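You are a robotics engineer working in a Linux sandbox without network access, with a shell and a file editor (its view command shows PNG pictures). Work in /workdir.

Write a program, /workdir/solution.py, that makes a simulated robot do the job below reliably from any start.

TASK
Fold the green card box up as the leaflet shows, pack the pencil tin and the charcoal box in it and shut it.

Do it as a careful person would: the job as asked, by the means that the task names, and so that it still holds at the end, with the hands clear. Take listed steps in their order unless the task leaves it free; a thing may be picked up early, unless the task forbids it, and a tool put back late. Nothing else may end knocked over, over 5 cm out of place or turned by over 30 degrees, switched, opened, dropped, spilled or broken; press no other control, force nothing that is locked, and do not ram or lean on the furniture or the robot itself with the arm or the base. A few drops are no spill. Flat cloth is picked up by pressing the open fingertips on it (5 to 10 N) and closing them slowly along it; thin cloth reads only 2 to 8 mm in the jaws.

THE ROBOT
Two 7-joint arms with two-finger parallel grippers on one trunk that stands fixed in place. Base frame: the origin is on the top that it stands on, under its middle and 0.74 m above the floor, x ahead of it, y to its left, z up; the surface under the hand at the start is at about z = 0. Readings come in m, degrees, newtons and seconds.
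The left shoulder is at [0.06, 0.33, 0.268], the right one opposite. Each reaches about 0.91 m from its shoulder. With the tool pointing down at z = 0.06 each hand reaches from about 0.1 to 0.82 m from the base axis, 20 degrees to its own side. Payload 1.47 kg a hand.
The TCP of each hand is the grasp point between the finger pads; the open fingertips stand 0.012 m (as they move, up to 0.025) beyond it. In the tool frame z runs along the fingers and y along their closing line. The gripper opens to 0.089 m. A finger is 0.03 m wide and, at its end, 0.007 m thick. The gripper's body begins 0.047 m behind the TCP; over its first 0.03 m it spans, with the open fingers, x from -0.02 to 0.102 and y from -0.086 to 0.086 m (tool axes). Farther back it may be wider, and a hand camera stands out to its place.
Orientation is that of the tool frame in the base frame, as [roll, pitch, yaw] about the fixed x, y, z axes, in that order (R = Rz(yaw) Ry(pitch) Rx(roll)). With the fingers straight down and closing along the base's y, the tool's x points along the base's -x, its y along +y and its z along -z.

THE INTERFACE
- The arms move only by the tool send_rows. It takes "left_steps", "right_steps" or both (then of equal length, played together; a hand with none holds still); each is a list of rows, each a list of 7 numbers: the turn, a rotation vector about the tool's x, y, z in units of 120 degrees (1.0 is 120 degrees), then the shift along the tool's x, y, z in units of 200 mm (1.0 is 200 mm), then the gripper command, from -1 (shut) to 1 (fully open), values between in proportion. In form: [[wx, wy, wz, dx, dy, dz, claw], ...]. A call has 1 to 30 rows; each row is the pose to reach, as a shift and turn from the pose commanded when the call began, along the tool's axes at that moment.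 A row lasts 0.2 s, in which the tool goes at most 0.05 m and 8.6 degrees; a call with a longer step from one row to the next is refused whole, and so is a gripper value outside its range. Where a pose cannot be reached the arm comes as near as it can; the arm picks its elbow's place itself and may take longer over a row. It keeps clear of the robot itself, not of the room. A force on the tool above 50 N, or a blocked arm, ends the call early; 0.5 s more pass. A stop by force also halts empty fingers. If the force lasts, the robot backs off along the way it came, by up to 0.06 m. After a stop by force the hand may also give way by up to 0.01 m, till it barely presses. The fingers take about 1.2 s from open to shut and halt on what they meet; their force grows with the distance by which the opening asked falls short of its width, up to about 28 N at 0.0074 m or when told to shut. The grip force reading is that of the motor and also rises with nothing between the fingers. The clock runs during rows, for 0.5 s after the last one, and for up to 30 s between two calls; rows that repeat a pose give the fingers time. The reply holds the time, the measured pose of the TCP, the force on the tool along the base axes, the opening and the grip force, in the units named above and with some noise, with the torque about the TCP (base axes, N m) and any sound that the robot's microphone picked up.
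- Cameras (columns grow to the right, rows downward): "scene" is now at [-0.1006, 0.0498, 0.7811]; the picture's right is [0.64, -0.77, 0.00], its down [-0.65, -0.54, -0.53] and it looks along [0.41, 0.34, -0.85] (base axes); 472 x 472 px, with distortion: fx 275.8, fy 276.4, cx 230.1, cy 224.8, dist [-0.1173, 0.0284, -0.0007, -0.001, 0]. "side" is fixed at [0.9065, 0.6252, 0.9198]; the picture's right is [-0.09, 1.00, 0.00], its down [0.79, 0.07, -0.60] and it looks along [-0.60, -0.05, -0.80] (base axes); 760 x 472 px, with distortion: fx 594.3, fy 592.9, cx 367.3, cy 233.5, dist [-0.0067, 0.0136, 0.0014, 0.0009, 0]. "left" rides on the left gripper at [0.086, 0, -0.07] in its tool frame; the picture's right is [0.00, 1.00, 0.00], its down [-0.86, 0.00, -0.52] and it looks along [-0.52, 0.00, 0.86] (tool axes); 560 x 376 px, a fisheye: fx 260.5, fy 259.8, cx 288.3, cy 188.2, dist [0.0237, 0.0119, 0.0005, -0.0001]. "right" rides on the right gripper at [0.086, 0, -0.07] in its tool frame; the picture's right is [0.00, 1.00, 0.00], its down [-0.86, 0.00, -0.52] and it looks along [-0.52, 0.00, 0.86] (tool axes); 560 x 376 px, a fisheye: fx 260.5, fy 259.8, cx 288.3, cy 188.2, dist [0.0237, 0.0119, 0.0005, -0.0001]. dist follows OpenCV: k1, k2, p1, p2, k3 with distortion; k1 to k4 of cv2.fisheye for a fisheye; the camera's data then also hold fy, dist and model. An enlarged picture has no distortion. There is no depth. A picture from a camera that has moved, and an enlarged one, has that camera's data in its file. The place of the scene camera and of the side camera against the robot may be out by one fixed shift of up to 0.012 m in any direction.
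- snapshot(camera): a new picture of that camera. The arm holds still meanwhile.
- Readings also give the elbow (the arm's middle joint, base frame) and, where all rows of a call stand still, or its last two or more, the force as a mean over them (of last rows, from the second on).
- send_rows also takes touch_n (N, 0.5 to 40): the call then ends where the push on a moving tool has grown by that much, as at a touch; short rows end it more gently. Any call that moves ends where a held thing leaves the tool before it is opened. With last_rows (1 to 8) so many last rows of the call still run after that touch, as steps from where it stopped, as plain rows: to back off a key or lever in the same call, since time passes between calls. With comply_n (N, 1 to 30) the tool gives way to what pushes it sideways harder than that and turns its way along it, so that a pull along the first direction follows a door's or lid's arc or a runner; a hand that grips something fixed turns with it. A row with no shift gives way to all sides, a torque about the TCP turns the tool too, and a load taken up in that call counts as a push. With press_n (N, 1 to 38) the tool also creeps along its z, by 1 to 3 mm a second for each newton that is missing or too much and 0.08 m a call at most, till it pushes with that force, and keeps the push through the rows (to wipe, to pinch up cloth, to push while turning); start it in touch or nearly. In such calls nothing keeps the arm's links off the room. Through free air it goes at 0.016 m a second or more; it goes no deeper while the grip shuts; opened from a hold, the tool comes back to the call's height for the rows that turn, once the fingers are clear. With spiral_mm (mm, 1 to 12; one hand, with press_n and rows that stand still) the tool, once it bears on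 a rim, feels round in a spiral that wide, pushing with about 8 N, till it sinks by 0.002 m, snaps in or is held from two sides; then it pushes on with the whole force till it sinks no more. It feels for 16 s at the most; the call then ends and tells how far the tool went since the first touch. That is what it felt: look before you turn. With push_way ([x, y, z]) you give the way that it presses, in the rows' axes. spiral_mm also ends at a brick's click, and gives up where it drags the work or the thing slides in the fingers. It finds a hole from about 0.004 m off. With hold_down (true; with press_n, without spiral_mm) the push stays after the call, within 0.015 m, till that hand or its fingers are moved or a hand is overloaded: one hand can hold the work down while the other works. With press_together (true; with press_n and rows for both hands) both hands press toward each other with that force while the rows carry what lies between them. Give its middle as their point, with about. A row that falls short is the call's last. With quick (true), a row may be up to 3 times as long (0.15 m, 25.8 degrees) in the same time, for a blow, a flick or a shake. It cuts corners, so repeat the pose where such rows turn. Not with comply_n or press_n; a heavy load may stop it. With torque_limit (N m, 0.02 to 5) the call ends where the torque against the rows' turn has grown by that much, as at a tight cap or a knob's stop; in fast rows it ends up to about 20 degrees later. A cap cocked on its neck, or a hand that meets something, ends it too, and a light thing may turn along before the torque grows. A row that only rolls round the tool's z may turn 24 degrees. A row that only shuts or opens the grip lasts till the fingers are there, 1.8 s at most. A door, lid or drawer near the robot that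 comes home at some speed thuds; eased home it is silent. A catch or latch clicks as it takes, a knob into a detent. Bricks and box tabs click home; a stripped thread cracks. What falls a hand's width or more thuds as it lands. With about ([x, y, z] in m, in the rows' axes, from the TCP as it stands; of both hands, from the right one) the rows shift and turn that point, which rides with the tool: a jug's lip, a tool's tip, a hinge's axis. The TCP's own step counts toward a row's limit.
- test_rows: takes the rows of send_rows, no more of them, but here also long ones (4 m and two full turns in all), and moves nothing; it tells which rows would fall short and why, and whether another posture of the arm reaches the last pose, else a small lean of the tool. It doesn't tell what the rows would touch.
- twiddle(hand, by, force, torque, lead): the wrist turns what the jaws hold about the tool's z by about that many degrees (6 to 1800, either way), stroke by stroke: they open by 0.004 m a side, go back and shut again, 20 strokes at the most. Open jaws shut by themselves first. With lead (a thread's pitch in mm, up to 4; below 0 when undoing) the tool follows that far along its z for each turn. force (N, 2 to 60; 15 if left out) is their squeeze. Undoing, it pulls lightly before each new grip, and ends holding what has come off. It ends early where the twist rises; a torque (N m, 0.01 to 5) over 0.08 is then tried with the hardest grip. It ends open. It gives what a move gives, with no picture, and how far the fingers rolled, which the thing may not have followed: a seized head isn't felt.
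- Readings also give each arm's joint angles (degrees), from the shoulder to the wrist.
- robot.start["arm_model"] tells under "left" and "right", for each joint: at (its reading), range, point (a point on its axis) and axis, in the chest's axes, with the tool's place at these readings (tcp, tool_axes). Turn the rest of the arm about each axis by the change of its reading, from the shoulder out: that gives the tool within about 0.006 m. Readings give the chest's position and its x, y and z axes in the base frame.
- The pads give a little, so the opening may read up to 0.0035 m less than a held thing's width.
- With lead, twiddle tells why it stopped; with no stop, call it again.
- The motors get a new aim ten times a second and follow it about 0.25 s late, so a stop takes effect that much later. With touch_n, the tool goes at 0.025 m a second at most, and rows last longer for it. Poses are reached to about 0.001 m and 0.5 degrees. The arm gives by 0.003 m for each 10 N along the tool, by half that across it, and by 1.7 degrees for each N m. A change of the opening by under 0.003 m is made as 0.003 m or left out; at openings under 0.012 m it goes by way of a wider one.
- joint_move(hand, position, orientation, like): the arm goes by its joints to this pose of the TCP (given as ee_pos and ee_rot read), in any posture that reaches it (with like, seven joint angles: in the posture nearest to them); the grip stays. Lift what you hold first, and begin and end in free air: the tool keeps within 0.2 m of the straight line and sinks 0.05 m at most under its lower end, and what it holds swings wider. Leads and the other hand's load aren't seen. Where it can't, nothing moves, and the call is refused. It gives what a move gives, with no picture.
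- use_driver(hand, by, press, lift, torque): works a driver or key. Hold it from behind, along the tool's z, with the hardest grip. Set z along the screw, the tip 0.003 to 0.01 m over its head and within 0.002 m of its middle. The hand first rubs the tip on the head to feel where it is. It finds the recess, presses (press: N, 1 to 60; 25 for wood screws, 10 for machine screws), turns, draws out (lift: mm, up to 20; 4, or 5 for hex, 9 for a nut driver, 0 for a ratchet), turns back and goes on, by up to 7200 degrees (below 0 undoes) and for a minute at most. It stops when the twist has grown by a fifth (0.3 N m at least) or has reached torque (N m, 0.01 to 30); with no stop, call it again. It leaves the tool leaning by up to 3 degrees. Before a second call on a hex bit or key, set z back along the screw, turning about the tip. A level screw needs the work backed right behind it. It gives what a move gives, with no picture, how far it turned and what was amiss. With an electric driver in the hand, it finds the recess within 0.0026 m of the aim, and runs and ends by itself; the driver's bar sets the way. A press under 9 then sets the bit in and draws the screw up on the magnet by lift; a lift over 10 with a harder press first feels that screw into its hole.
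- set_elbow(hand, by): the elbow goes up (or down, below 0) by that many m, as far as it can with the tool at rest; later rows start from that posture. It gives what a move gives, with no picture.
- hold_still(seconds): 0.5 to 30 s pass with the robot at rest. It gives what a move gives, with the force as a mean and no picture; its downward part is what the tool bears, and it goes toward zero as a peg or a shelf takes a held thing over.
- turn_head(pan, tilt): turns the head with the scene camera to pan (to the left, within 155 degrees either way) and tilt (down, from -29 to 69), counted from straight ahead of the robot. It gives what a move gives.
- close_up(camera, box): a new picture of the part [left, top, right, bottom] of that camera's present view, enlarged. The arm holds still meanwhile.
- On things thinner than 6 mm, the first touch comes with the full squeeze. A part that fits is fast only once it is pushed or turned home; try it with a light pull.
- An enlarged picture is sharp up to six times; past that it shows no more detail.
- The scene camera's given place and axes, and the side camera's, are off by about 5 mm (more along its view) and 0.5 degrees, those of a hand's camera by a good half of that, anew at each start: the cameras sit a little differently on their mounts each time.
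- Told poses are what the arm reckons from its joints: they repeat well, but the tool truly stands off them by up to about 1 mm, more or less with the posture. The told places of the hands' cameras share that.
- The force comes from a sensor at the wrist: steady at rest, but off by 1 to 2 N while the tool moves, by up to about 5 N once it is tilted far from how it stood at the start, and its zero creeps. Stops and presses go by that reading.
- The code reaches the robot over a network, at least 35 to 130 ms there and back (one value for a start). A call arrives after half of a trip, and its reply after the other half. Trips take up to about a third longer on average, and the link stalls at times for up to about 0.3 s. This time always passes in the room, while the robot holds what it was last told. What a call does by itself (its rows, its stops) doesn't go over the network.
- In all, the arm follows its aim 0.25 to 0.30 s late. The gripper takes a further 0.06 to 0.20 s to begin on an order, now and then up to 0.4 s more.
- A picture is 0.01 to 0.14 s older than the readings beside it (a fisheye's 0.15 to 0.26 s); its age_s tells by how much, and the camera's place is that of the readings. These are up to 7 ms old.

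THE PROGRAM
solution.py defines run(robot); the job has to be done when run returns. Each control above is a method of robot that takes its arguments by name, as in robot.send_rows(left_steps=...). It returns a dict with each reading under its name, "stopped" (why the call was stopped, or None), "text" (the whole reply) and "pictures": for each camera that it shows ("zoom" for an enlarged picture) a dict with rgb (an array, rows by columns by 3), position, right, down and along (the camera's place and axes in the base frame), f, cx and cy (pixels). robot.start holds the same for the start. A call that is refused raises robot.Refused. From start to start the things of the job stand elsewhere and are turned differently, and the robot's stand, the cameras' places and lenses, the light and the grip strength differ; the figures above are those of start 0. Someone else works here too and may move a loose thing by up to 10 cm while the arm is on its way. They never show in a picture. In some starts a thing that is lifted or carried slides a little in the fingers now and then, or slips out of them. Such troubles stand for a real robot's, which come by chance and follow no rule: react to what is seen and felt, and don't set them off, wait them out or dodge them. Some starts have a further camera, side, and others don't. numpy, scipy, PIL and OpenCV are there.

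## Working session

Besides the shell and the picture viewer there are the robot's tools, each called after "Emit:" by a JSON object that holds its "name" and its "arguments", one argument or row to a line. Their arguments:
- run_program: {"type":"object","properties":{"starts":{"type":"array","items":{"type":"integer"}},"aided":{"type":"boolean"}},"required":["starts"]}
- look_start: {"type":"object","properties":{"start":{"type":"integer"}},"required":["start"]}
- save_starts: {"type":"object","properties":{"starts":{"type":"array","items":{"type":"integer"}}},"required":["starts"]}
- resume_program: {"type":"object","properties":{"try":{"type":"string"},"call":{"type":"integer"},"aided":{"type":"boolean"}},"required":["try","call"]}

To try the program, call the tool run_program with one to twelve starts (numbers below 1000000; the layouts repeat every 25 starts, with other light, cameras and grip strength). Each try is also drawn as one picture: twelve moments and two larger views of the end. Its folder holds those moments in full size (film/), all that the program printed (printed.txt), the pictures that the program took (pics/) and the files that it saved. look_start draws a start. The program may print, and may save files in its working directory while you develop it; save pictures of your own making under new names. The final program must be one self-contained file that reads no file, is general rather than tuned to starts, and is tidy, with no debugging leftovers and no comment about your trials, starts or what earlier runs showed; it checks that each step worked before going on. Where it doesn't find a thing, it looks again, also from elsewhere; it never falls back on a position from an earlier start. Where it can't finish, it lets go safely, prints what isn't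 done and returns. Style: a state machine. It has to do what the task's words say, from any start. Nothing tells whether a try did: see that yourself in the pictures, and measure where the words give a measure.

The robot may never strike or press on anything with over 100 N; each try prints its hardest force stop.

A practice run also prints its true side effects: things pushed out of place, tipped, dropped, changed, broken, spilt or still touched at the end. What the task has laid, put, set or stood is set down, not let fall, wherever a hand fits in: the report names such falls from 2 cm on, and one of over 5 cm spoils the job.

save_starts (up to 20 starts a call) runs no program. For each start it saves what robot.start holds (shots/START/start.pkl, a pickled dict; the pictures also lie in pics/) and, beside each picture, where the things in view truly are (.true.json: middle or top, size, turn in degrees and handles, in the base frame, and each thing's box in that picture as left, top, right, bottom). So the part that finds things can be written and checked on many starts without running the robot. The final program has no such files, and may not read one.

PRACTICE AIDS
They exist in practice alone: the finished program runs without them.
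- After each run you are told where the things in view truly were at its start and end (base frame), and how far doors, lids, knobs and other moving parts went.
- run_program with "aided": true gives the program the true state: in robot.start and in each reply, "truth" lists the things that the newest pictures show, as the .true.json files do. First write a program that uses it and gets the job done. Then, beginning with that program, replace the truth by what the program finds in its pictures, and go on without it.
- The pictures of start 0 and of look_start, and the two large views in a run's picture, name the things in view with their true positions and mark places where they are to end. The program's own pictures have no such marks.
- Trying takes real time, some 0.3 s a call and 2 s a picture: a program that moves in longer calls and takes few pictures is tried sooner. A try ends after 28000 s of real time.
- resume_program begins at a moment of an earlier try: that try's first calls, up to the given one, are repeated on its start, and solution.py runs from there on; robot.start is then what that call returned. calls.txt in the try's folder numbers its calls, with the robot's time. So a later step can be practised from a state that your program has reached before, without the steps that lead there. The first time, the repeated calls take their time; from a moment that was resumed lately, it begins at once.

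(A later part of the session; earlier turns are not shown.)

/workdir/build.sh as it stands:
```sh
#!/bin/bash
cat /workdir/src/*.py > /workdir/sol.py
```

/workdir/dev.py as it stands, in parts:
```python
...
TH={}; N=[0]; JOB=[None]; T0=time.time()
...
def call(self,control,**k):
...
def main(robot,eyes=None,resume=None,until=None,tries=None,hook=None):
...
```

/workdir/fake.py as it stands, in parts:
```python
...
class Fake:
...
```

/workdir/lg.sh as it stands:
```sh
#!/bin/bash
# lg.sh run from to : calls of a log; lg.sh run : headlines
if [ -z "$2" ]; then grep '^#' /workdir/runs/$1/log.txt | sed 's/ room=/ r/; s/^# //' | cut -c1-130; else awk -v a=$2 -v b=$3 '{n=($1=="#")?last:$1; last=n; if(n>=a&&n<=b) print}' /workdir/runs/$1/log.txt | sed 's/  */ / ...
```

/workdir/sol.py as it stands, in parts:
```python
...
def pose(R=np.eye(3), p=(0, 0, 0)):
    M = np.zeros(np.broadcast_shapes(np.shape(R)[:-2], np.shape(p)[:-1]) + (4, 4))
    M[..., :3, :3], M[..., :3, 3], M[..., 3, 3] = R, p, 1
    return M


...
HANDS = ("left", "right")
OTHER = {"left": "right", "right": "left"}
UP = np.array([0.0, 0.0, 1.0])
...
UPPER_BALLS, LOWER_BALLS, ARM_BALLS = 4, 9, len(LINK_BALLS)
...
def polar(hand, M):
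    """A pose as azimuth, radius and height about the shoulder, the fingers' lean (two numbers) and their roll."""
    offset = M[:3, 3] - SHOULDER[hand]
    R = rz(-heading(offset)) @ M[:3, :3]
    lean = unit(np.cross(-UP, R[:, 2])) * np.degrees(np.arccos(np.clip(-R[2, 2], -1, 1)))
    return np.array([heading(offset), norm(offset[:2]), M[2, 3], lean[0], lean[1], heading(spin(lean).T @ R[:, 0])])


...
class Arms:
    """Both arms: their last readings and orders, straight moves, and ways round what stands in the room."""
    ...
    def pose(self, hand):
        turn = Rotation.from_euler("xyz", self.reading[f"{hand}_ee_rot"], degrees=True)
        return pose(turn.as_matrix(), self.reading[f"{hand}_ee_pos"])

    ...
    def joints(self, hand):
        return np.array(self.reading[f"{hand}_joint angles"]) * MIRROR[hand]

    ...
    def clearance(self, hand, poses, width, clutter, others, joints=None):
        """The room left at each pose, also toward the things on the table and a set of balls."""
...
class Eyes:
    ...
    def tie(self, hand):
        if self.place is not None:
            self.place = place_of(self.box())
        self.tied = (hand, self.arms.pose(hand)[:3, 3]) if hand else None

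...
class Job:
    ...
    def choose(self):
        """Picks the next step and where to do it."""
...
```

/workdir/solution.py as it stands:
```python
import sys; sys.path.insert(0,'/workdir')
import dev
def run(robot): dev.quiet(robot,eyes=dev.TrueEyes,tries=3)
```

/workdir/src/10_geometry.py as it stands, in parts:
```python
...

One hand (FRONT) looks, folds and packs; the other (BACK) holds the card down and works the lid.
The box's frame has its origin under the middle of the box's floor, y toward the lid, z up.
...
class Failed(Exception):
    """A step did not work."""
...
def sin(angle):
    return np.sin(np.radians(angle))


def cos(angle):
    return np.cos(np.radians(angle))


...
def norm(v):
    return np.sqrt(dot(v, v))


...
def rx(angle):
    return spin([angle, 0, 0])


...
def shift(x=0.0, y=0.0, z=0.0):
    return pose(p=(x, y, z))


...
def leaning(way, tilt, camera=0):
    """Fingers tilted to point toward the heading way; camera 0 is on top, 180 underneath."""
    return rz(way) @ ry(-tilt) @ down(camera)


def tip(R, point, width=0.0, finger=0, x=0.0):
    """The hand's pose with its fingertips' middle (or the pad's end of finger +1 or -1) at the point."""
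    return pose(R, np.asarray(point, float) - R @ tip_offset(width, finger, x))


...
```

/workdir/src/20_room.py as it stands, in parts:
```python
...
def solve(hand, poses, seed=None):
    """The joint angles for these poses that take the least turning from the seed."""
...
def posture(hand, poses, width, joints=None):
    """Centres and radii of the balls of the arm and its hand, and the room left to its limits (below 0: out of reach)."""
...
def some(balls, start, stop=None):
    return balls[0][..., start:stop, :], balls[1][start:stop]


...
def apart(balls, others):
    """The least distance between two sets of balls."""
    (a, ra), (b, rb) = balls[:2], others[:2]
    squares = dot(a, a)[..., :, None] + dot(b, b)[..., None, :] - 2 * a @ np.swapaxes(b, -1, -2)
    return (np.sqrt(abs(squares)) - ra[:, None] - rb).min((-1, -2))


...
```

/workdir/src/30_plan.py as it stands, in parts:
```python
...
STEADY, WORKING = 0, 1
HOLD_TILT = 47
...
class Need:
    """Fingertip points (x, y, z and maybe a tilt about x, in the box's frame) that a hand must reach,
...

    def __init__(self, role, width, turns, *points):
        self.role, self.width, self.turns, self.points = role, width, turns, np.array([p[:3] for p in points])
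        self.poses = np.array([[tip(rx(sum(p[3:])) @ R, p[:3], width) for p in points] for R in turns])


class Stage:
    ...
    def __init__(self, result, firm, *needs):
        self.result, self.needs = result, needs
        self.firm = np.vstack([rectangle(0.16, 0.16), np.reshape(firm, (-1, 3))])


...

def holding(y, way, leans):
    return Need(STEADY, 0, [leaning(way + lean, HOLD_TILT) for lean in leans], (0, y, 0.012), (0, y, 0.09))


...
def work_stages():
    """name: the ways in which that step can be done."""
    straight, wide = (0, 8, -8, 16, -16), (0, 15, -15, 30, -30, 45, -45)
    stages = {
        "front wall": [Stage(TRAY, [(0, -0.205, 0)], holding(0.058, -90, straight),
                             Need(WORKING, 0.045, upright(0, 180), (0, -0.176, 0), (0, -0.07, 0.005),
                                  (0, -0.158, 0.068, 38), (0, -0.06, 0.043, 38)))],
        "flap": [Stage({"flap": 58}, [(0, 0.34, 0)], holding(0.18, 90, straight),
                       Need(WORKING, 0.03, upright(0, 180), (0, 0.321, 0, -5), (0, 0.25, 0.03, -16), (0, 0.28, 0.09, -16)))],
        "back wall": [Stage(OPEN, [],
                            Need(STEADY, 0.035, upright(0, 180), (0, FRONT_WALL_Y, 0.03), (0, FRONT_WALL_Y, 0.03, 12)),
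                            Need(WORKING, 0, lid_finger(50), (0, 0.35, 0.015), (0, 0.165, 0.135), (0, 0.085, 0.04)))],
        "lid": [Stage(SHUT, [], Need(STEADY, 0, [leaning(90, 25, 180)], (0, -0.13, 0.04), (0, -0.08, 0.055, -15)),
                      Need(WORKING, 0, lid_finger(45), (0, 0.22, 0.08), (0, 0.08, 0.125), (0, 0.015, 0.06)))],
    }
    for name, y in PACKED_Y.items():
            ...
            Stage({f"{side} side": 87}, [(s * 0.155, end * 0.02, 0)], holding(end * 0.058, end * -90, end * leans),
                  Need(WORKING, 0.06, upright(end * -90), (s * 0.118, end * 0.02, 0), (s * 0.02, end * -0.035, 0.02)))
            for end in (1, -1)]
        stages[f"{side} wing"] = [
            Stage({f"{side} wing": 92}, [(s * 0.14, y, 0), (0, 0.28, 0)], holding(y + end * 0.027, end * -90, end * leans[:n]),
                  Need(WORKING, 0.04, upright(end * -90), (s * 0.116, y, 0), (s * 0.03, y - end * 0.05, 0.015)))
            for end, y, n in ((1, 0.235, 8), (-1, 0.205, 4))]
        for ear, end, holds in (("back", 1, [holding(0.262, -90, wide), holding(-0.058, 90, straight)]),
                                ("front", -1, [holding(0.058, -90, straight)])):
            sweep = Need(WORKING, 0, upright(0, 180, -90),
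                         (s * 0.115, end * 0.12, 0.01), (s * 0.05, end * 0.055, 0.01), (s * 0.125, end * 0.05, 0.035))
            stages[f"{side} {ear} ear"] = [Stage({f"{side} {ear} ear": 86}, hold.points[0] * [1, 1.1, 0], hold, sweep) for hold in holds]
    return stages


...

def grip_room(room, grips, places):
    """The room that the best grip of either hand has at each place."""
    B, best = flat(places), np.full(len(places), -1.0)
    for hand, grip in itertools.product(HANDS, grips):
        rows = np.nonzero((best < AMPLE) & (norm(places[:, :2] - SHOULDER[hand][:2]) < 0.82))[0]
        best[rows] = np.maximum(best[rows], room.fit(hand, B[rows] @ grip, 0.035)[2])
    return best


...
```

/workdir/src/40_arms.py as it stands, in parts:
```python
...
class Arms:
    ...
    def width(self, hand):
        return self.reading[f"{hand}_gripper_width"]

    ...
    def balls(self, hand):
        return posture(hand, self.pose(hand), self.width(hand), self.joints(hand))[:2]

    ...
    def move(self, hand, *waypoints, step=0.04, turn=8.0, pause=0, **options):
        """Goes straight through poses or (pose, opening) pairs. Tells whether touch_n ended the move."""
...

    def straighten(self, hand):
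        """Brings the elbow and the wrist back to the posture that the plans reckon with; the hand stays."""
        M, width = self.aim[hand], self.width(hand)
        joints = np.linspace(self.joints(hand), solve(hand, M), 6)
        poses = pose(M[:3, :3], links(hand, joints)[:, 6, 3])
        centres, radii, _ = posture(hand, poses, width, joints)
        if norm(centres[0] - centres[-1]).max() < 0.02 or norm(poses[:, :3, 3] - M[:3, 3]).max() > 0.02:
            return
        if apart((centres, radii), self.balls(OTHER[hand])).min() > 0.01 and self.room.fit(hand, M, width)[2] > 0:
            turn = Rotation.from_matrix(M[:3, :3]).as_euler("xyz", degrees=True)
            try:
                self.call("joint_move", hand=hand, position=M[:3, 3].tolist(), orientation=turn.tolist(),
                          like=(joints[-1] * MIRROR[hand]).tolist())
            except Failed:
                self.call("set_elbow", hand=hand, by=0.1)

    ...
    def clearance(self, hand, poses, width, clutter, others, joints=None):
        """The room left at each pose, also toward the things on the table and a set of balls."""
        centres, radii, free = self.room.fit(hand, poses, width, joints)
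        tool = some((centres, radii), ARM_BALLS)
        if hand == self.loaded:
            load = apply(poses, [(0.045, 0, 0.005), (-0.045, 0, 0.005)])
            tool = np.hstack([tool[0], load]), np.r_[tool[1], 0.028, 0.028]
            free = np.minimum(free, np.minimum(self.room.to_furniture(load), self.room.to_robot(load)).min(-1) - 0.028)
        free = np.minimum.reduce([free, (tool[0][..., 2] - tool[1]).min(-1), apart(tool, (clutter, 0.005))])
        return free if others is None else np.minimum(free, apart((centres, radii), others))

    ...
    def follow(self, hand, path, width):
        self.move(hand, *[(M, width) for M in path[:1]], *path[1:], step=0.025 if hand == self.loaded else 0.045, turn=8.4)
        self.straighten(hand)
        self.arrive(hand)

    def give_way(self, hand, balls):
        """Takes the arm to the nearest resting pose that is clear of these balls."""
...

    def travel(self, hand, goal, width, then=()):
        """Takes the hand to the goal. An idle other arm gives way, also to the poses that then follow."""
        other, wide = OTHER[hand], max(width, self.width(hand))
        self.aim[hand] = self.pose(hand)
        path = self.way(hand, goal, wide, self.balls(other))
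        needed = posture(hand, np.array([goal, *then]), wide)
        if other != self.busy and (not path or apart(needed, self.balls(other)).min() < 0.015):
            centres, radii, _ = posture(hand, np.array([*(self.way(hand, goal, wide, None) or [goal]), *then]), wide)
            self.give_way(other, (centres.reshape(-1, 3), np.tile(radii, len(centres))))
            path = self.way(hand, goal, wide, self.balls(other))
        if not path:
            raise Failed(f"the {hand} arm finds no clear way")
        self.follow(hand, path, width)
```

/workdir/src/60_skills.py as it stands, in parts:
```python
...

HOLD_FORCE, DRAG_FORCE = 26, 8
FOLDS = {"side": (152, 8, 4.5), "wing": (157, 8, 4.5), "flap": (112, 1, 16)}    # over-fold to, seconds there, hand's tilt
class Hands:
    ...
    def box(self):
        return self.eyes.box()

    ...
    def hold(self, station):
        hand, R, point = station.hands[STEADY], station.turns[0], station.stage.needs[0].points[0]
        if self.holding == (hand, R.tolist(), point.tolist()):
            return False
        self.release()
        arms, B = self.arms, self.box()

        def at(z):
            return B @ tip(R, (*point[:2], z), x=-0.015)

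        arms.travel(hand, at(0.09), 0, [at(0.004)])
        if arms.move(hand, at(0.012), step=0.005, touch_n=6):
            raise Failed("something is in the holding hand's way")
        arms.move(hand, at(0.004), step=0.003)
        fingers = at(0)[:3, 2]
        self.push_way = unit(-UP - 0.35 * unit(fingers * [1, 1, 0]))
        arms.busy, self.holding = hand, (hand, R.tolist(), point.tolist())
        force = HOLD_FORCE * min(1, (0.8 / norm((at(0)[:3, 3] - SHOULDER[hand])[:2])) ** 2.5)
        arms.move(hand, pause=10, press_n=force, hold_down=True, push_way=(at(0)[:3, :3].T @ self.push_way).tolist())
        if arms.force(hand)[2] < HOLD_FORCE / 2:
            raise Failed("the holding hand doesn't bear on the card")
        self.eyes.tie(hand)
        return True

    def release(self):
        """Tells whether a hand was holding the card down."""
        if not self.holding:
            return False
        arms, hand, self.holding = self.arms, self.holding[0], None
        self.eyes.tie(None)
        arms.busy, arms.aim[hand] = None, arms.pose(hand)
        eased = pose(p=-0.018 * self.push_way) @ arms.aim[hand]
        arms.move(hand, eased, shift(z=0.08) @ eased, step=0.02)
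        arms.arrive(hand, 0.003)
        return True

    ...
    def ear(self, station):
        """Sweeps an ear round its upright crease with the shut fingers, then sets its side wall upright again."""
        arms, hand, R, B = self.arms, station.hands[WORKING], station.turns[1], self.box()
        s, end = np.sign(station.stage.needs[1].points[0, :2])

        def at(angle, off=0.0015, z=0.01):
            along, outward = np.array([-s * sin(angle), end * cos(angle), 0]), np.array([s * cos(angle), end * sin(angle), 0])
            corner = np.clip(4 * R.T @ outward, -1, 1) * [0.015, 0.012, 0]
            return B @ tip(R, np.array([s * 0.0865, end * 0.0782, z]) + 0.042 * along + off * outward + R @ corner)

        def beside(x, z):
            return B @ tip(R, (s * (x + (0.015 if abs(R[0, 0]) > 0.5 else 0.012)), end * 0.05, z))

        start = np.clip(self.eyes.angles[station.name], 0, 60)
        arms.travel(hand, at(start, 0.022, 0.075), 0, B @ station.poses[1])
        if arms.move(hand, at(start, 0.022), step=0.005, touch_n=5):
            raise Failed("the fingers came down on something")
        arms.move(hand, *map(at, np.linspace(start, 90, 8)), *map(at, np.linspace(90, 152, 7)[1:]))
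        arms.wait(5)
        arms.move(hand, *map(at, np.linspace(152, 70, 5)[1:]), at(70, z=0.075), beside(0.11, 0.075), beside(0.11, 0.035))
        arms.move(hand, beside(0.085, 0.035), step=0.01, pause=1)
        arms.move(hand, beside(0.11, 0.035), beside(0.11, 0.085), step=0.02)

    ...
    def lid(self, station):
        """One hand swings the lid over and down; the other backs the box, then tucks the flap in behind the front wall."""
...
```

```bash
cd /workdir; ./lg.sh 066_start10 109 146 130 | grep -E "ear|#"; ./lg.sh 066_start0 157 186 130 | grep -E "ear|#"
```

```text
 112 t=258 travel<ear:806 l tip=[63.3 -80. 92.7] F=[-0.1 0.2 0.] w=0.0 O=[0 -2 22] 
 113 t=260 travel<ear:806 l tip=[122.7 -120.8 74.7] F=[0. 0. 0.] w=0.0 O=[0 -2 22] 
 114 t=263 ear:1062 l tip=[123. -120.1 9.1] F=[-0.1 -0.1 0.2] w=0.0 O=[0 -1 22] 
 115 t=267 ear:1064 l tip=[49.2 -53.6 10.1] F=[-0.4 -0.4 -0.1] w=0.0 O=[1 0 22] RFE=150 RS=92
 116 t=272 hold ear:1065 l tip=[49.1 -53.9 10.1] F=[-0.5 -0.3 -0.2] w=0.0 O=[1 0 22] 
 117 t=275 ear:1066 l tip=[124.4 -50.2 34.8] F=[-0.1 0.2 0.1] w=0.0 O=[0 -1 22] RFE=102
 118 t=276 ear:1067 l tip=[100.4 -50.1 34.2] F=[4. 0.3 1.3] w=0.0 O=[1 0 22] 
 119 t=278 ear:1068 l tip=[124.2 -50.8 85.] F=[0. -0.1 0.2] w=0.0 O=[0 -2 22] 
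# TROUBLE at 121 in check: the right front ear stands at 102 degrees
# 128 t=292 crease [right front ear] v0 by left room=24 at (409,508,176.5)
 136 t=309 travel<ear:806 l tip=[77.1 -130.7 75.3] F=[-0. 0.2 0.] w=0.0 O=[1 -3 22] 
 137 t=312 ear:1062 l tip=[76.8 -130.2 10.2] F=[-0.2 0.3 -0.2] w=0.0 O=[1 -3 22] 
 138 t=315 ear:1064 l tip=[50.8 -53.9 10.3] F=[-0.6 -0.1 0.4] w=0.0 O=[1 -3 22] RFE=150
 139 t=321 hold ear:1065 l tip=[50.7 -54. 10.2] F=[-0.4 -0.1 -0.1] w=0.0 O=[1 -2 23] 
 140 t=324 ear:1066 l tip=[125.2 -50.2 34.8] F=[-0.1 0.3 0.] w=0.0 O=[1 -2 23] RFE=89
 141 t=326 ear:1067 l tip=[101. -50.4 35.] F=[3.6 -0.1 1.7] w=0.0 O=[1 -2 23] RS=92
 142 t=328 ear:1068 l tip=[124.2 -50.3 85.4] F=[0.1 0.1 0.] w=0.0 O=[1 -2 23] RS=89
# OK right front ear {'RFE': 89}
# 146 t=334 crease [left front ear] v0 by left room=24 at (409,507,176.5)
 160 t=379 travel<ear:806 l tip=[99.1 -119.8 81.6] F=[0.1 -0.4 0.] w=0.0 O=[0 -3 22] 
 161 t=380 travel<ear:806 l tip=[123.3 -120.6 74.4] F=[0.1 -0.1 0.] w=0.0 O=[-1 -2 23] 
 162 t=381 join travel<ear:806 
 163 t=384 ear:1062 l tip=[123.6 -120.7 10.2] F=[0.1 -0.4 0.3] w=0.0 O=[-1 -3 23] 
 164 t=388 ear:1064 l tip=[50.3 -54.3 10.2] F=[-0.8 -0.5 0.4] w=0.0 O=[-1 -2 23] RFE=147 RS=84
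 165 t=393 hold ear:1065 l tip=[50.2 -54.3 10.] F=[-0.6 -0.7 0.3] w=0.0 O=[-1 -2 23] 
 166 t=396 ear:1066 l tip=[125.3 -51.3 36.2] F=[0. -0.7 0.2] w=0.0 O=[0 -3 23] RFE=86 RS=79
 167 t=397 ear:1067 l tip=[101.3 -50.7 35.6] F=[3.7 -0.3 1.6] w=0.0 O=[-1 -2 23] RS=92
 168 t=399 ear:1068 l tip=[124.9 -50.8 85.3] F=[0.2 -0.2 0.] w=0.0 O=[-1 -2 23] RS=88
# OK right front ear {'RFE': 86}
# 170 t=401 crease [left front ear] v0 by left room=24 at (385,504,133.5)
 171 t=404 travel<ear:806 l tip=[-122. -120.7 74.1] F=[0.6 -0.6 -0.3] w=0.0 O=[-1 -2 23] 
 172 t=405 hold travel<ear:806 l tip=[-122.2 -120.3 75.] F=[0.2 -0.4 0.3] w=0.0 O=[-1 -1 23] LS=91
 173 t=406 travel<ear:806 l tip=[-124.6 -120.2 74.3] F=[0.3 -0.6 0.2] w=0.0 O=[-1 -1 23] 
 174 t=409 ear:1062 l tip=[-123.8 -120.1 9.6] F=[0. -0.6 0.3] w=0.0 O=[-1 -1 23] 
 175 t=412 ear:1064 l tip=[-50.2 -53.7 9.9] F=[0.5 -1.1 -0.3] w=0.0 O=[-1 -1 23] LFE=147
 176 t=418 hold ear:1065 l tip=[-49.9 -53.8 9.9] F=[0.9 -0.3 -0.2] w=0.0 O=[-1 -1 23] 
 177 t=421 ear:1066 l tip=[-125.4 -49.9 35.] F=[-0.2 -0.4 -0.1] w=0.0 O=[0 -2 24] LFE=85
 178 t=422 ear:1067 l tip=[-102.6 -50.1 34.9] F=[-4.7 -0.6 0.] w=0.0 O=[-1 -1 24] 
 179 t=424 ear:1068 l tip=[-125.6 -50.1 84.4] F=[0.2 -0.7 -0.2] w=0.0 O=[-1 -2 23] 
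# OK left front ear {'LFE': 85}
# 186 t=433 clear pencil tin [front wall] v0 by left room=11 at (385,503,132.8)
```

```bash
cd /workdir; ./lg.sh 066_start0 140 152 130; ./lg.sh 066_start7 33 42 130;  ./lg.sh 066_start10 181 186 170; ./lg.sh 066_start10 224 240 130; ./lg.sh 066_start0 385 408 130; ls runs/066_start0/job* runs/066_start10/job* runs/066_start7/job* | sed 's/.*start//' | tr '\n' ' '
```

```text
 140 t=310 ear:1067 l tip=[101.5 49.8 35.9] F=[5.3 -1.2 1.] w=0.0 O=[-1 3 28] RS=92
 141 t=312 ear:1068 l tip=[125.2 50.7 85.5] F=[-0.2 -0.2 -0.3] w=0.0 O=[0 2 27] RS=87
 142 t=314 travel<view:806 l tip=[24.7 13. 104.] F=[-0.2 -0.2 -0.4] w=0.0 O=[-1 2 28] 
 143 t=314 snap view<check:927 
# OK right back ear {'RBE': 84}
# 143 t=314 crease [right front ear] v0 by left room=24 at (386,506,132.5)
 144 t=316 release<hold:981 r tip=[3.3 254.4 86.2] F=[-0.1 -0.1 -0.4] w=0.0 
 145 t=317 hold release<hold:982 r tip=[3.3 254.2 85.8] F=[0. 0. -0.6] w=0.0 
 146 t=318 release<hold:982 r tip=[7.6 251.9 111.5] F=[0.1 0.1 -0.6] w=0.0 
# TROUBLE at 146 in crease: the left arm finds nowhere to rest
 147 t=349 let_go<recover:1445 l tip=[25.3 13.8 104.] F=[0.1 -0.2 -0.4] w=0.0 
 148 t=350 let_go<recover:1445 r tip=[7.6 251.9 111.4] F=[-0.1 0.4 -0.4] w=0.0 
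 149 t=354 travel<view:806 l tip=[-15.6 92.5 163.8] F=[0.1 -0.5 0.] w=0.0 
 150 t=357 travel<view:806 l tip=[-28. 147.2 204.8] F=[0.2 -0.4 -0.2] w=0.0 el=73 
 151 t=358 join travel<view:806 
 152 t=358 snap view<recover:927 
# 152 t=358 crease [right front ear] v0 by left room=24 at (386,504,132.5)
 33 t=79 drag<shift_box:1238 l tip=[-2.8 21. 2.9] F=[1.9 2.7 9.3] w=60.1 
 34 t=85 drag<shift_box:1239 l tip=[11.8 -98.1 2.9] F=[-1.4 3.1 6.8] w=60.1 
 35 t=86 drag<shift_box:1240 l tip=[12.6 -98. 56.6] F=[-0.2 0.2 -0.4] w=59.2 
 36 t=89 travel<view:806 r tip=[-70.5 117.7 86.5] F=[0.1 0.1 0.6] w=88.7 
 37 t=89 snap view<drag:927 
# 37 t=89 crease [right side] v0 by left room=24 at (373,427,133.3)
# TROUBLE at 37 in crease: the left arm finds nowhere to rest
 38 t=96 let_go<recover:1445 l tip=[17. -30.2 98.8] F=[-0.1 0.1 -0.2] w=59.2 
 39 t=97 let_go<recover:1445 r tip=[-56. 108.1 108.6] F=[-0.4 -0.1 0.] w=88.7 
 40 t=99 travel<view:806 r tip=[-114.7 184.3 139.1] F=[-0.2 -0.5 0.] w=88.7 
 41 t=99 snap view<recover:927 
# 41 t=99 crease [right side] v0 by left room=24 at (373,427,133.3)
 42 t=108 travel<hold:806 r tip=[-48.5 152. 145.9] F=[0.2 -0.2 0.1] w=0.0 
 181 t=426 snap view<check:927 
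# OK front wall {'FW': 89, 'WT': 85, 'IW': 94, 'RS': 90, 'RFE': 90, 'LS': 90, 'LFE': 90}
# 181 t=426 crease [left wing] v0 by left room=24 at (409,507,176.5)
 182 t=427 release<hold:981 r tip=[-3.5 48.5 78.8] F=[0.2 -0.1 -0.9] w=0.0 
 183 t=428 hold release<hold:982 r tip=[-3.3 48.1 79.5] F=[0.2 0.2 -0.6] w=0.0 
 184 t=430 release<hold:982 r tip=[-3.2 47.5 87.8] F=[-1.5 -3. -13.3] w=0.0 
 185 t=432 release<hold:982 r tip=[-2.4 48.1 87.4] F=[-0.3 -0.6 -2.9] w=0.0 STOP row 5 (right hand): the arm was blocked (hand on the other arm); the commanded 
# TROUBLE at 185 in crease: the right arm was stopped: stopped in row 5 (right hand): the arm was blocked (hand on the other arm); the commanded pose is now the measured 
 186 t=433 let_go<recover:1445 l tip=[29.7 3.2 134.5] F=[-0. 0.6 1.] w=0.0 
 224 t=528 fold:1044 l tip=[87.5 184.4 86.5] F=[-0. 0.5 0.3] w=39.5 el=88 O=[-1 -4 25] RW=92
 225 t=531 travel<view:806 l tip=[14.9 0.5 147.6] F=[-0.3 0.2 0.5] w=39.5 el=150 O=[-1 -5 25] 
 226 t=532 travel<view:806 l tip=[15. -30.1 156.4] F=[-0.3 0.5 -0.1] w=39.5 el=155 O=[-1 -4 25] 
 227 t=532 snap view<check:927 
# OK right wing {'RW': 92}
# 227 t=532 crease [flap] v0 by right room=14 at (415,507,175.7)
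 228 t=534 release<hold:981 r tip=[1.8 252.1 88.] F=[0.3 -0.1 -0.7] w=0.0 
 229 t=535 hold release<hold:982 r tip=[1.7 252.1 88.2] F=[0.3 -0.1 -0.8] w=0.0 
 230 t=536 release<hold:982 r tip=[-0.2 246.6 110.7] F=[0.4 -0.2 -0.7] w=0.0 
 231 t=553 give_way<travel:791 r tip=[31.2 320.2 176.2] F=[0.2 0. -0.7] w=0.0 el=67 
 232 t=555 join give_way<travel:791 
# TROUBLE at 232 in crease: the left arm finds no clear way
 233 t=562 let_go<recover:1445 l tip=[24. -28.6 156.] F=[-0. 0.5 -0.2] w=39.5 el=155 
 234 t=563 let_go<recover:1445 r tip=[31.5 321. 175.4] F=[0.1 -0.2 -0.8] w=0.0 
 235 t=567 travel<view:806 r tip=[45.6 234.6 98.6] F=[-0. 0.1 -1.] w=0.0 el=40 
 236 t=568 join travel<view:806 
 237 t=568 snap view<recover:927 
# 237 t=568 crease [flap] v0 by right room=14 at (414,506,175.8)
 238 t=585 give_way<travel:791 r tip=[30.4 319.4 175.8] F=[0.3 -0.7 -0.7] w=0.0 
# TROUBLE at 238 in crease: the left arm finds no clear way
 239 t=592 let_go<recover:1445 l tip=[23. -29.7 156.] F=[0.2 0.5 -0.2] w=39.5 el=155 
 240 t=593 let_go<recover:1445 r tip=[30.3 319.2 175.6] F=[0.3 -0.3 -0.5] w=0.0 
 385 t=917 travel<view:806 l tip=[39.6 53.2 226.4] F=[0.6 0.8 -0.1] w=0.0 el=84 L=61
 386 t=918 join travel<view:806 
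 387 t=918 snap view<recover:927 
# 387 t=918 clear charcoal box [back wall] v0 by left room=24 at (204,220,-23.2)
 388 t=921 travel<view:806 r tip=[-93.4 -120. 90.7] F=[0.4 -0.2 0.2] w=34.7 
 389 t=921 snap view<pick:927 
 390 t=923 give_way<travel:791 l tip=[75.1 -55.3 175.] F=[0.6 1.4 0.] w=0.0 
 391 t=924 join give_way<travel:791 
 392 t=928 travel<pick:806 r tip=[-95.2 -112.2 71.3] F=[0.3 0. 0.6] w=65.5 
 393 t=929 join travel<pick:806 
 394 t=931 pick<park:1258 r tip=[-95.7 -112.9 45.8] F=[0.4 -0. 0.4] w=65.5 BW=12
# TROUBLE at 394 in clear: the fingers came down on the charcoal box
 395 t=932 let_go<recover:1445 l tip=[75. -55.4 175.2] F=[0.1 0.7 0.] w=0.0 
 396 t=933 let_go<recover:1445 r tip=[-94.8 -112.6 101.2] F=[0.2 -0. 0.4] w=65.5 L=60
 397 t=935 travel<view:806 l tip=[12.1 -43.9 209.6] F=[0.4 0.7 -0.2] w=0.0 
 398 t=936 join travel<view:806 
 399 t=936 snap view<recover:927 
# 399 t=936 clear charcoal box [back wall] v0 by left room=24 at (204,222,-23.8)
 400 t=939 travel<view:806 r tip=[-114.8 -139.5 95.9] F=[-0.2 0.2 0.6] w=65.5 
 401 t=939 snap view<pick:927 
 402 t=942 travel<pick:806 r tip=[-93.1 -115.6 71.1] F=[0.1 -0.3 0.6] w=65.5 
 403 t=944 pick<park:1258 r tip=[-93.1 -115.4 11.1] F=[0.2 0.4 0.5] w=65.5 
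 404 t=948 pick<park:1260 r tip=[-93.7 -114.6 6.7] F=[0.2 0.2 0.9] w=37.1 
 405 t=949 pick<park:1264 r tip=[-93.1 -114.2 46.9] F=[0.3 0.1 0.1] w=37.1 
 406 t=954 give_way<travel:791 l tip=[76.4 -56.4 175.2] F=[-0.2 0.4 0.1] w=0.0 
# TROUBLE at 406 in clear: the right arm finds no clear way
 407 t=958 let_go<finish:1439 r tip=[-93.5 -113.6 6.9] F=[0.5 -0.1 1.2] w=37.1 
 408 t=959 let_go<finish:1445 l tip=[76.3 -56.5 175.2] F=[-0.2 0.4 -0.1] w=0.0 
0/job_010.pkl 0/job_019.pkl 0/job_045.pkl 0/job_051.pkl 0/job_059.pkl 0/job_082.pkl 0/job_103.pkl 0/job_110.pkl 0/job_121.pkl 0/job_143.pkl 0/job_152.pkl 0/job_170.pkl 0/job_181.pkl 0/job_186.pkl 0/job_203.pkl 0/job_236.pkl 0/job_241.pkl 0/job_251.pkl 0/job_276.pkl 0/job_304.pkl 0/job_313.pkl 0/job_328.pkl 0/job_355.pkl 0/job_361.pkl 0/job_387.pkl 0/job_399.pkl 10/job_012.pkl 10/job_034.pkl 10/job_049.pkl 10/job_069.pkl 10/job_075.pkl 10/job_083.pkl 10/job_101.pkl 10/job_128.pkl 10/job_146.pkl 10/job_156.pkl 10/job_181.pkl 10/job_190.pkl 10/job_212.pkl 10/job_227.pkl 10/job_237.pkl 10/job_243.pkl 7/job_009.pkl 7/job_027.pkl 7/job_037.pkl 7/job_041.pkl 7/job_064.pkl 7/job_069.pkl 7/job_080.pkl 7/job_105.pkl 7/job_126.pkl 7/job_136.pkl 7/job_156.pkl 7/job_165.pkl 7/job_172.pkl 7/job_180.pkl 7/job_212.pkl 7/job_235.pkl 
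```

```bash
cd /workdir; cat > stub.py <<'E'
import sys; sys.path.insert(0,'/workdir')
import dev
from dev import *
def hook(job):
    a=job.arms
    def show(t):
        M=a.pose('left'); print('#',t,a.reading['time'],a.joints('left'),solve('left',M),M[:3,3], a.reading['left_elbow'])
    show('before')
    r=a.call('set_elbow',hand='left',by=0.2); show('after'); print('#',r['text'][:300])
    r=a.call('set_elbow',hand='left',by=0.2); show('after'); print('#',r['text'][:300])
    raise SystemExit
def run(robot):
    try: dev.main(robot,eyes=dev.TrueEyes,resume='/workdir/runs/066_start10/job_227.pkl',hook=hook)
    except SystemExit: pass
E
cp stub.py solution.py; grep -c . runs/066_start10/calls.txt; sed -n 225,229p runs/066_start10/calls.txt | cut -c1-100; grep -n "set_elbow" runs/06*/calls.txt | head
```

```text
246
225 531.0 s send_rows
226 532.0 s send_rows
227 532.1 s snapshot
228 533.7 s send_rows
229 534.8 s hold_still
runs/063_start0/calls.txt:3:3 8.9 s set_elbow
runs/063_start0/calls.txt:4:4 9.8 s set_elbow
runs/063_start0/calls.txt:5:5 11.8 s set_elbow
runs/063_start0/calls.txt:7:7 13.4 s set_elbow
runs/063_start0/calls.txt:10:10 18.8 s set_elbow
runs/063_start0/calls.txt:11:11 20.5 s set_elbow
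runs/063_start0/calls.txt:18:18 38.4 s set_elbow
runs/063_start0/calls.txt:20:20 43.1 s set_elbow
runs/063_start0/calls.txt:25:25 56.2 s set_elbow
runs/063_start0/calls.txt:30:30 68.9 s set_elbow
```

```bash
cd /workdir; head -30 runs/063_start0/printed.txt | cut -c1-220; cat > fk.py <<'E'
"""resume a job pickle on the kinematic stand-in"""
import sys,pickle,os; sys.path.insert(0,'/workdir')
import dev; from dev import *; from geo import truth
src=open('/workdir/fake.py').read().split("r=Fake(")[0]; exec(src)
def load(path):
    job,name,n,th=pickle.load(open(path,'rb')); TH.update(th); N[0]=n
    r=Fake(0); r.r=dict(job.arms.reading); r.r.pop('truth',0); r.M={h:job.arms.pose(h) for h in HANDS}; job.arms.robot=r; JOB[0]=job
    job.eyes.__class__=E
    return job
E
cat > /tmp/t1.py <<'E'
from fk import *
job=load('runs/066_start10/job_227.pkl'); a=job.arms
print(a.joints('left'),solve('left',a.pose('left')),a.pose('left')[:3,3])
job=load('runs/066_start0/job_399.pkl'); a=job.arms
s=job.choose(); print(s)
_way=Arms.way
def way(self,hand,goal,width,others):
    t=time.time(); r=_way(self,hand,goal,width,others); cl=self.clutter()
    print('way',hand,polar(hand,self.aim[hand]),polar(hand,goal),others is not None,r and len(r),round(time.time()-t,1),self.clearance(hand,np.array([self.aim[hand],goal]),width,cl,others)); return r
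Arms.way=way
try: s()
except Failed as f: print(f)
E
export OMP_NUM_THREADS=1 OPENBLAS_NUM_THREADS=1; PYTHONPATH=. python /tmp/t1.py | cut -c1-200
```

```text
samples 77Traceback (most recent call last):
  File "/tmp/t1.py", line 1, in <module>
    from fk import *
  File "/workdir/fk.py", line 3, in <module>
    import dev; from dev import *; from geo import truth
    ^^^^^^^^^^
  File "/workdir/dev.py", line 4, in <module>
    import numpy as np, sol
  File "/workdir/sol.py", line 10, in <module>
    import cv2
ModuleNotFoundError: No module named 'cv2'
```

```bash
cd /workdir; export OMP_NUM_THREADS=1 OPENBLAS_NUM_THREADS=1; python /tmp/t1.py | cut -c1-200
```

```text
[-42.4 -32.8  67.9 135.2  33.9  63.1 -21.3] [ 32.037 -11.273   0.034 137.188  -0.345  54.216   6.072] [0.393 0.538 0.181]
<bound method Job.clear of <sol.Job object at 0x7f65ded00050>>
way right [ 88.492   0.479   0.12    1.147 -15.157   4.695] [92.039  0.471  0.116 -0.    -0.    38.998] True 9 0.1 [0.022 0.019]
  400 t=939 send travel<view:806 r tip=[-114.1 -139.5   96. ] F=[0. 0. 0.] w=66.0 BW=12 F=60 FW=90 IW=96 LBE=94 LFE=90 LS=89 LW=92 L=60 RBE=94 RFE=90 RS=89 RW=91 WT=83 !!heard click, click !!right han
  401 t=939 snap view<pick:927  !!heard click, click !!right hand out of reach, appro row 4 (row 4: the arm would me
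way right [92.039  0.471  0.116 -0.    -0.    38.998] [ 88.519   0.479   0.09    1.172 -14.954   4.481] True 9 0.0 [0.019 0.018]
  402 t=941 send travel<pick:806 r tip=[ -93.1 -115.6   71.4] F=[0. 0. 0.] w=66.0  !!heard click, click !!right hand out of reach, appro row 4 (row 4: the arm would me
  403 t=944 send pick<park:1258 r tip=[ -93.1 -115.6   11.4] F=[0. 0. 0.] w=66.0  !!heard click, click !!right hand out of reach, appro row 4 (row 4: the arm would me
  404 t=946 send pick<park:1260 r tip=[ -93.6 -114.6    7.1] F=[0. 0. 0.] w=40.0  !!heard click, click !!right hand out of reach, appro row 4 (row 4: the arm would me
  405 t=947 send pick<park:1264 r tip=[ -93.6 -114.6   47.1] F=[0. 0. 0.] w=40.0  !!heard click, click !!right hand out of reach, appro row 4 (row 4: the arm would me
way right [ 88.519   0.479   0.07    1.172 -14.954   4.481] [121.387   0.465   0.07  -12.774  -7.863 -58.387] True None 1.2 [0.001 0.006]
way right [ 88.519   0.479   0.07    1.172 -14.954   4.481] [121.387   0.465   0.07  -12.774  -7.863 -58.387] False None 1.2 [0.001 0.006]
way left [-48.336   0.208   0.235  -0.      0.    -15.931] [-45.      0.27    0.2    -0.      0.     -7.965] True 5 0.0 [0.051 0.047]
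  406 t=949 send give_way<travel:791 l tip=[ 75.9 -57.3 176.2] F=[0. 0. 0.] w=40.0  !!heard click, click !!right hand out of reach, appro row 4 (row 4: the arm would me
way right [ 88.519   0.479   0.07    1.172 -14.954   4.481] [121.387   0.465   0.07  -12.774  -7.863 -58.387] True None 1.2 [0.001 0.006]
the right arm finds no clear way
```

Emit:
{"name": "resume_program", "arguments": {
  "try": "066_start10",
  "call": 227,
  "aided": true
}}

```text
start 10: the program ran to its end; ended at 535 s after 2 calls; force stops 0; side effects: kit box lid is still touched; picture: runs/067_start10/film.png
truly, at the start (base frame, m): green card box middle [0.368, 0.472, 0.002], turned 168.0 degrees; pencil tin middle [0.614, 0.692, 0.009], turned -17.0 degrees; green card box inside top [0.368, 0.47, 0.003], turned 168.0 degrees; charcoal box middle [0.121, 0.204, 0.009], turned -1.0 degrees; green card box lid flap middle [0.303, 0.175, 0.002], turned to 0.0 degrees (shut 90.0, open 0.0); green card box left lid wing middle [0.422, 0.244, 0.002], turned to 0.0 degrees (shut 90.0, open 0.0); green card box front wall middle [0.391, 0.575, 0.002], turned to -0.0 degrees (shut 90.0, open 0.0); green card box wall top middle [0.397, 0.603, 0.002], turned to -0.0 degrees (shut 90.0, open 0.0); green card box right front ear middle [0.282, 0.6, 0.002], turned to -0.0 degrees (shut 90.0, open 0.0); green card box right side middle [0.259, 0.495, 0.002], turned to 0.0 degrees (shut 90.0, open 0.0); green card box inner wall middle [0.402, 0.629, 0.002], turned to 0.0 degrees (shut 90.0, open 0.0); green card box left front ear middle [0.499, 0.553, 0.002], turned to -0.0 degrees (shut 90.0, open 0.0); green card box left side middle [0.477, 0.448, 0.002], turned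 to 0.0 degrees (shut 90.0, open 0.0); green card box lid middle [0.324, 0.269, 0.002], turned to 0.0 degrees (shut 90.0, open 0.0); green card box back wall middle [0.345, 0.368, 0.002], turned to -0.0 degrees (shut 90.0, open 0.0); green card box leaflet middle [0.694, 0.276, 0.133], turned -121.0 degrees
truly, at the end (base frame, m): green card box middle [0.415, 0.507, 0.002], turned 176.0 degrees; pencil tin middle [0.614, 0.692, 0.009], turned -17.0 degrees; green card box inside top [0.415, 0.505, 0.003], turned 176.0 degrees; charcoal box middle [0.121, 0.204, 0.009], turned -1.0 degrees; green card box lid flap middle [0.392, 0.204, 0.001], turned to 0.3 degrees (shut 90.0, open 0.0); green card box lid middle [0.399, 0.3, 0.001], turned to -0.0 degrees (shut 90.0, open 0.0); green card box right lid wing middle [0.318, 0.303, 0.02], turned to 92.5 degrees (shut 90.0, open 0.0); green card box left lid wing middle [0.48, 0.291, 0.02], turned to 92.9 degrees (shut 90.0, open 0.0); green card box wall top middle [0.421, 0.585, 0.051], turned to 85.2 degrees (shut 90.0, open 0.0); green card box inner wall middle [0.421, 0.581, 0.027], turned to 93.9 degrees (shut 90.0, open 0.0); green card box front wall middle [0.421, 0.589, 0.026], turned to 89.4 degrees (shut 90.0, open 0.0); green card box right front ear middle [0.364, 0.589, 0.026], turned to 89.6 degrees (shut 90.0, open 0.0); green card box back wall middle [0.407, 0.401, 0.002], turned to -0.0 degrees (shut 90.0, open 0.0); green card box right side middle [0.329, 0.514, 0.026], turned to 89.5 degrees (shut 90.0, open 0.0); green card box left front ear middle [0.478, 0.581, 0.026], turned to 89.6 degrees (shut 90.0, open 0.0); green card box left side middle [0.501, 0.5, 0.026], turned to 89.7 degrees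 (shut 90.0, open 0.0)
truly, parts that move: green card box lid flap turns from 90 (shut) to 0 (open) degrees: 0 at the start, 0 to 0.3 on the way, 0.3 at the end; green card box left lid wing turns from 90 (shut) to 0 (open) degrees: 0 at the start, 0 to 156.4 on the way, 92.9 at the end; green card box front wall turns from 90 (shut) to 0 (open) degrees: -0 at the start, -0.1 to 90.6 on the way, 89.4 at the end; green card box wall top turns from 90 (shut) to 0 (open) degrees: -0 at the start, -0 to 97.1 on the way, 85.2 at the end; green card box right front ear turns from 90 (shut) to 0 (open) degrees: -0 at the start, -37.7 to 150.3 on the way, 89.6 at the end; green card box right side turns from 90 (shut) to 0 (open) degrees: 0 at the start, 0 to 149 on the way, 89.5 at the end; green card box inner wall turns from 90 (shut) to 0 (open) degrees: 0 at the start, 0 to 109.3 on the way, 93.9 at the end; green card box left front ear turns from 90 (shut) to 0 (open) degrees: -0 at the start, -38.5 to 144.4 on the way, 89.6 at the end
# before 532.0 [-42.4 -32.8  67.9 135.2  33.9  63.1 -21.3] [ 32.037 -11.273   0.034 137.188  -0.345  54.216   6.072] [0.393 0.538 0.181] [-0.0122, 0.4619, 0.525]
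  228 t=533 set_  FW=89 IW=94 LBE=84 LFE=90 LS=90 LW=93 RBE=74 RFE=90 RS=90 RW=92 WT=85 !!left hand out of reach, approa row 1
# after 533.4 [-18.4 -17.   48.1 136.8  15.   55.8  -5.8] [ 31.952 -11.265   0.034 137.198  -0.344  54.2     6.486] [0.393 0.537 0.18 ] [0.0231, 0.384, 0.558]
# time: 533.4
left_ee_pos: [0.3934, 0.5371, 0.1805]
left_ee_rot: [179.7, 0.1, 25.7]
left_ft_force: [-0.2, -0.1, 0.4]
left_torque: [0.01, -0.04, -0.01]
left_gripper_width: 0.0395
left_grip_force: 0.0
left_joint angles: [18.4, -17.0, -48.1, 136.8, -15.0, 55.8, 5.8]
left_elbow: [0.0231, 0.384, 0.558]
lef
  229 t=535 set_   !!left hand out of reach, approa row 1
# after 534.6 [  2.7 -12.8  28.3 137.1   7.1  54.5   0.6] [ 31.992 -11.278   0.034 137.21   -0.344  54.201   6.526] [0.393 0.537 0.18 ] [0.0391, 0.354, 0.564]
# time: 534.6
left_ee_pos: [0.3932, 0.5373, 0.1805]
left_ee_rot: [179.7, 0.1, 25.7]
left_ft_force: [-0.1, -0.6, 0.4]
left_torque: [0.09, -0.02, 0.0]
left_gripper_width: 0.0395
left_grip_force: 0.0
left_joint angles: [-2.7, -12.8, -28.3, 137.1, -7.1, 54.5, -0.6]
left_elbow: [0.0391, 0.354, 0.564]
left
```

```bash
cd /workdir; python - <<'E'
import re
def sub(f,a,b,n=1):
    s=open(f).read(); assert a in s,(f,a); open(f,'w').write(s.replace(a,b,n))
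sub('src/10_geometry.py','One hand (FRONT) looks, folds and packs; the other (BACK) holds the card down and works the lid.','In each step one hand (STEADY) holds the card while the other (WORKING) folds it; which is which depends on their reach.')
P='src/30_plan.py'
sub(P,'''    def __init__(self, role, width, turns, *points):''','''    def __init__(self, role, width, turns, *points, offset=np.eye(4)):''')
sub(P,'''tip(rx(sum(p[3:])) @ R, p[:3], width) for p in points]''','''tip(rx(sum(p[3:])) @ R, p[:3], width) @ offset for p in points]''')
sub(P,'''def holding(y, way, leans):
    return Need(STEADY, 0, [leaning(way + lean, HOLD_TILT) for lean in leans], (0, y, 0.012), (0, y, 0.09))
''','''def holding(y, way, leans, lead=0.0):
    """The lower edge of the shut fingertips on the card at y. The hand leans about a point that lies lead behind them."""
    y, z = y - lead * sin(HOLD_TILT) * sin(way), lead * cos(HOLD_TILT)
    return Need(STEADY, 0, [leaning(way + lean, HOLD_TILT) for lean in leans], (0, y, z), (0, y, z + 0.08), offset=shift(x=0.015, z=lead))
''')
sub(P,'''(0, 15, -15, 30, -30, 45, -45)
''','''(0, 15, -15, 30, -30, 45, -45)
    between_ears = holding(0.064, -90, straight, 0.03)
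''')
sub(P,'''[(0, -0.205, 0)], holding(0.058, -90, straight),''','''[(0, -0.205, 0)], between_ears,''')
sub(P,'''("front", -1, [holding(0.058, -90, straight)])''','''("front", -1, [between_ears])''')
sub(P,'''holding(0.18, 90, straight)''','''holding(0.19, 90, wide + (60, -60, 75, -75, 90, -90))''')
sub(P,'''ear": 86}''','''ear": 92}''')
S='src/60_skills.py'
sub(S,'''        hand, R, point = station.hands[STEADY], station.turns[0], station.stage.needs[0].points[0]
        if self.holding == (hand, R.tolist(), point.tolist()):
            return False
        self.release()
        arms, B = self.arms, self.box()

        def at(z):
            return B @ tip(R, (*point[:2], z), x=-0.015)
''','''        hand, M = station.hands[STEADY], station.poses[0][0]
        if self.holding == (hand, M.tolist()):
            return False
        self.release()
        arms, B = self.arms, self.box()

        def at(z):
            return B @ shift(z=z) @ M
''')
sub(S,'(hand, R.tolist(), point.tolist())','(hand, M.tolist())')
sub(S,'''        arms, hand, self.holding = self.arms, self.holding[0], None
        self.eyes.tie(None)
        arms.busy, arms.aim[hand] = None, arms.pose(hand)
        eased = pose(p=-0.018 * self.push_way) @ arms.aim[hand]
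        arms.move(hand, eased, shift(z=0.08) @ eased, step=0.02)
''','''        arms, hand = self.arms, self.holding[0]
        path = pose(p=np.linspace(0, 0.08, 3)[:, None] * UP - 0.018 * self.push_way) @ arms.pose(hand)
        arms.make_room(hand, path, 0)
        self.eyes.tie(None)
        self.holding, arms.busy, arms.aim[hand] = None, None, arms.pose(hand)
        arms.move(hand, *path, step=0.02)
''')
sub(S,'''np.linspace(90, 152, 7)[1:]''','''np.linspace(90, EAR_FOLD, 8)[1:]''')
sub(S,'''np.linspace(152, 70, 5)[1:]''','''np.linspace(EAR_FOLD, 70, 6)[1:]''')
sub(S,'HOLD_FORCE, DRAG_FORCE = 26, 8','HOLD_FORCE, DRAG_FORCE, EAR_FOLD = 26, 8, 161')
A='src/40_arms.py'
s=open(A).read()
i=s.index('    def straighten'); j=s.index('    def grip')
s=s[:i]+'''    def straighten(self, hand):
        """Brings the elbow back up to the posture that the plans reckon with; the hand stays."""
        planned = posture(hand, self.aim[hand], self.width(hand))[0]
        for _ in range(6):
            drift = norm(self.balls(hand)[0] - planned).max()
            if drift < 0.03:
                return
            self.call("set_elbow", hand=hand, by=0.2)
            if norm(self.balls(hand)[0] - planned).max() > drift - 0.01:
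                return

'''+s[j:]
i=s.index('    def travel')
s=s[:i]+'''    def make_room(self, hand, poses, width):
        """An idle other arm gives way to the hand at these poses."""
        other, (centres, radii, _) = OTHER[hand], posture(hand, np.array(poses), width)
        if other != self.busy and apart((centres, radii), self.balls(other)).min() < 0.015:
            self.give_way(other, (centres.reshape(-1, 3), np.tile(radii, len(centres))))

    def travel(self, hand, goal, width, then=()):
        """Takes the hand to the goal. An idle other arm gives way, also to the poses that then follow."""
        other, wide = OTHER[hand], max(width, self.width(hand))
        self.aim[hand] = self.pose(hand)
        self.make_room(hand, [goal, *then], wide)
        path = self.way(hand, goal, wide, self.balls(other))
        if not path and other != self.busy and (path := self.way(hand, goal, wide, None)):
            self.make_room(hand, [*path, *then], wide)
        if not path:
            raise Failed(f"the {hand} arm finds no clear way")
        self.follow(hand, path, width)

'''
s=s.replace('''        tool = some((centres, radii), ARM_BALLS)
''','''        tool = some((centres, radii), LOWER_BALLS)
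''')
open(A,'w').write(s)
E
./build.sh; sed -i 's/    def joint_move(s,hand,like,\*\*k).*/    def set_elbow(s,hand,by): s.r[hand+"_joint angles"]=solve(hand,s.M[hand])*MIRROR[hand]; return dict(s.r)/' fake.py
sed -i "s/r.r.pop('truth',0);/r.r={k:v for k,v in r.r.items() if k not in('truth','heard') and 'reach' not in k}; r.r['stopped']=None;/" fk.py
cat > /tmp/t1.py <<'E'
from fk import *
_way=Arms.way
def way(self,hand,goal,width,others):
    t=time.time(); r=_way(self,hand,goal,width,others); cl=self.clutter()
    print('way',hand,polar(hand,self.aim[hand]),polar(hand,goal),others is not None,r and len(r),round(time.time()-t,1),self.clearance(hand,np.array([self.aim[hand],goal]),width,cl,others)); return r
Arms.way=way
for p in ('7/job_037','0/job_143'):
    job=load(f'runs/066_start{p}.pkl'); a=job.arms
    job.choose()
    try: job.hands.hold(job.station)
    except Failed as f: print(f)
E
export OMP_NUM_THREADS=1 OPENBLAS_NUM_THREADS=1; python /tmp/t1.py | cut -c1-170
```

```text
way left [ 21.966   0.348   0.078   0.093  -0.037 -21.966] [ 30.      0.34    0.2    -0.      0.    -10.983] True 7 0.0 [0.026 0.09 ]
  38 t=91 send give_way<make_room:789 l tip=[ 65.6 -36.9 179. ] F=[0. 0. 0.] w=60.0 
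way right [  67.002    0.695    0.099    0.33   -10.588 -113.48 ] [ 69.376   0.759   0.118  -4.968 -46.737  -6.068] True 27 2.7 [0.063 0.038]
  39 t=94 send travel<hold:808 r tip=[-134.2  292.3  134.3] F=[0. 0. 0.] w=0.0 
  40 t=98 send travel<hold:808 r tip=[-18.9  99.5 117.1] F=[0. 0. 0.] w=0.0 
  41 t=99 send travel<hold:808 r tip=[  3.5  48.4 101. ] F=[0. 0. 0.] w=0.0 
  42 t=99 set_ travel<hold:808 
  43 t=103 send hold:961 r tip=[ 3.5 48.4 23. ] F=[0. 0. 0.] w=0.0 
  44 t=104 send hold:963 r tip=[ 3.5 48.4 15. ] F=[0. 0. 0.] w=0.0 
  45 t=107 send hold:968 r tip=[ 3.5 48.4 15. ] F=[ 0.  0. 26.] w=0.0 
way left [31.814  0.351  0.129  0.    -0.    98.313] [ 0.     0.27   0.2    0.    -0.    98.313] True 8 0.0 [0.069 0.068]
  144 t=316 send give_way<make_room:789 l tip=[-92.2 159.9 175.3] F=[0. 0. 0.] w=0.0 el=65 O=[-1  2 28] LBE=85 LFE=-13 LS=87 RBE=84 RFE=-13 RS=87
  145 t=316 set_ give_way<make_room:789 
  146 t=318 send release<hold:983 r tip=[  7.3 251.4 111.3] F=[0. 0. 0.] w=0.0 
way left [ 0.     0.27   0.2    0.    -0.    98.313] [ 0.     0.34   0.2    0.    -0.    98.313] True 5 0.0 [0.031 0.031]
  147 t=320 send give_way<make_room:789 l tip=[-139.4  108.2  175.5] F=[0. 0. 0.] w=0.0 
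way right [ 78.314   0.667   0.127   8.272 -48.712  10.58 ] [ 71.128   0.835   0.118 -10.275 -45.863 -12.628] True 9 0.0 [0.023 0.034]
  148 t=322 send travel<hold:808 r tip=[  8.9  55.  101. ] F=[0. 0. 0.] w=0.0 
  149 t=326 send hold:961 r tip=[ 8.9 55.  23. ] F=[0. 0. 0.] w=0.0 
  150 t=327 send hold:963 r tip=[ 8.9 55.  15. ] F=[0. 0. 0.] w=0.0 
  151 t=330 send hold:968 r tip=[ 8.9 55.  15. ] F=[ 0.  0. 26.] w=0.0 
```

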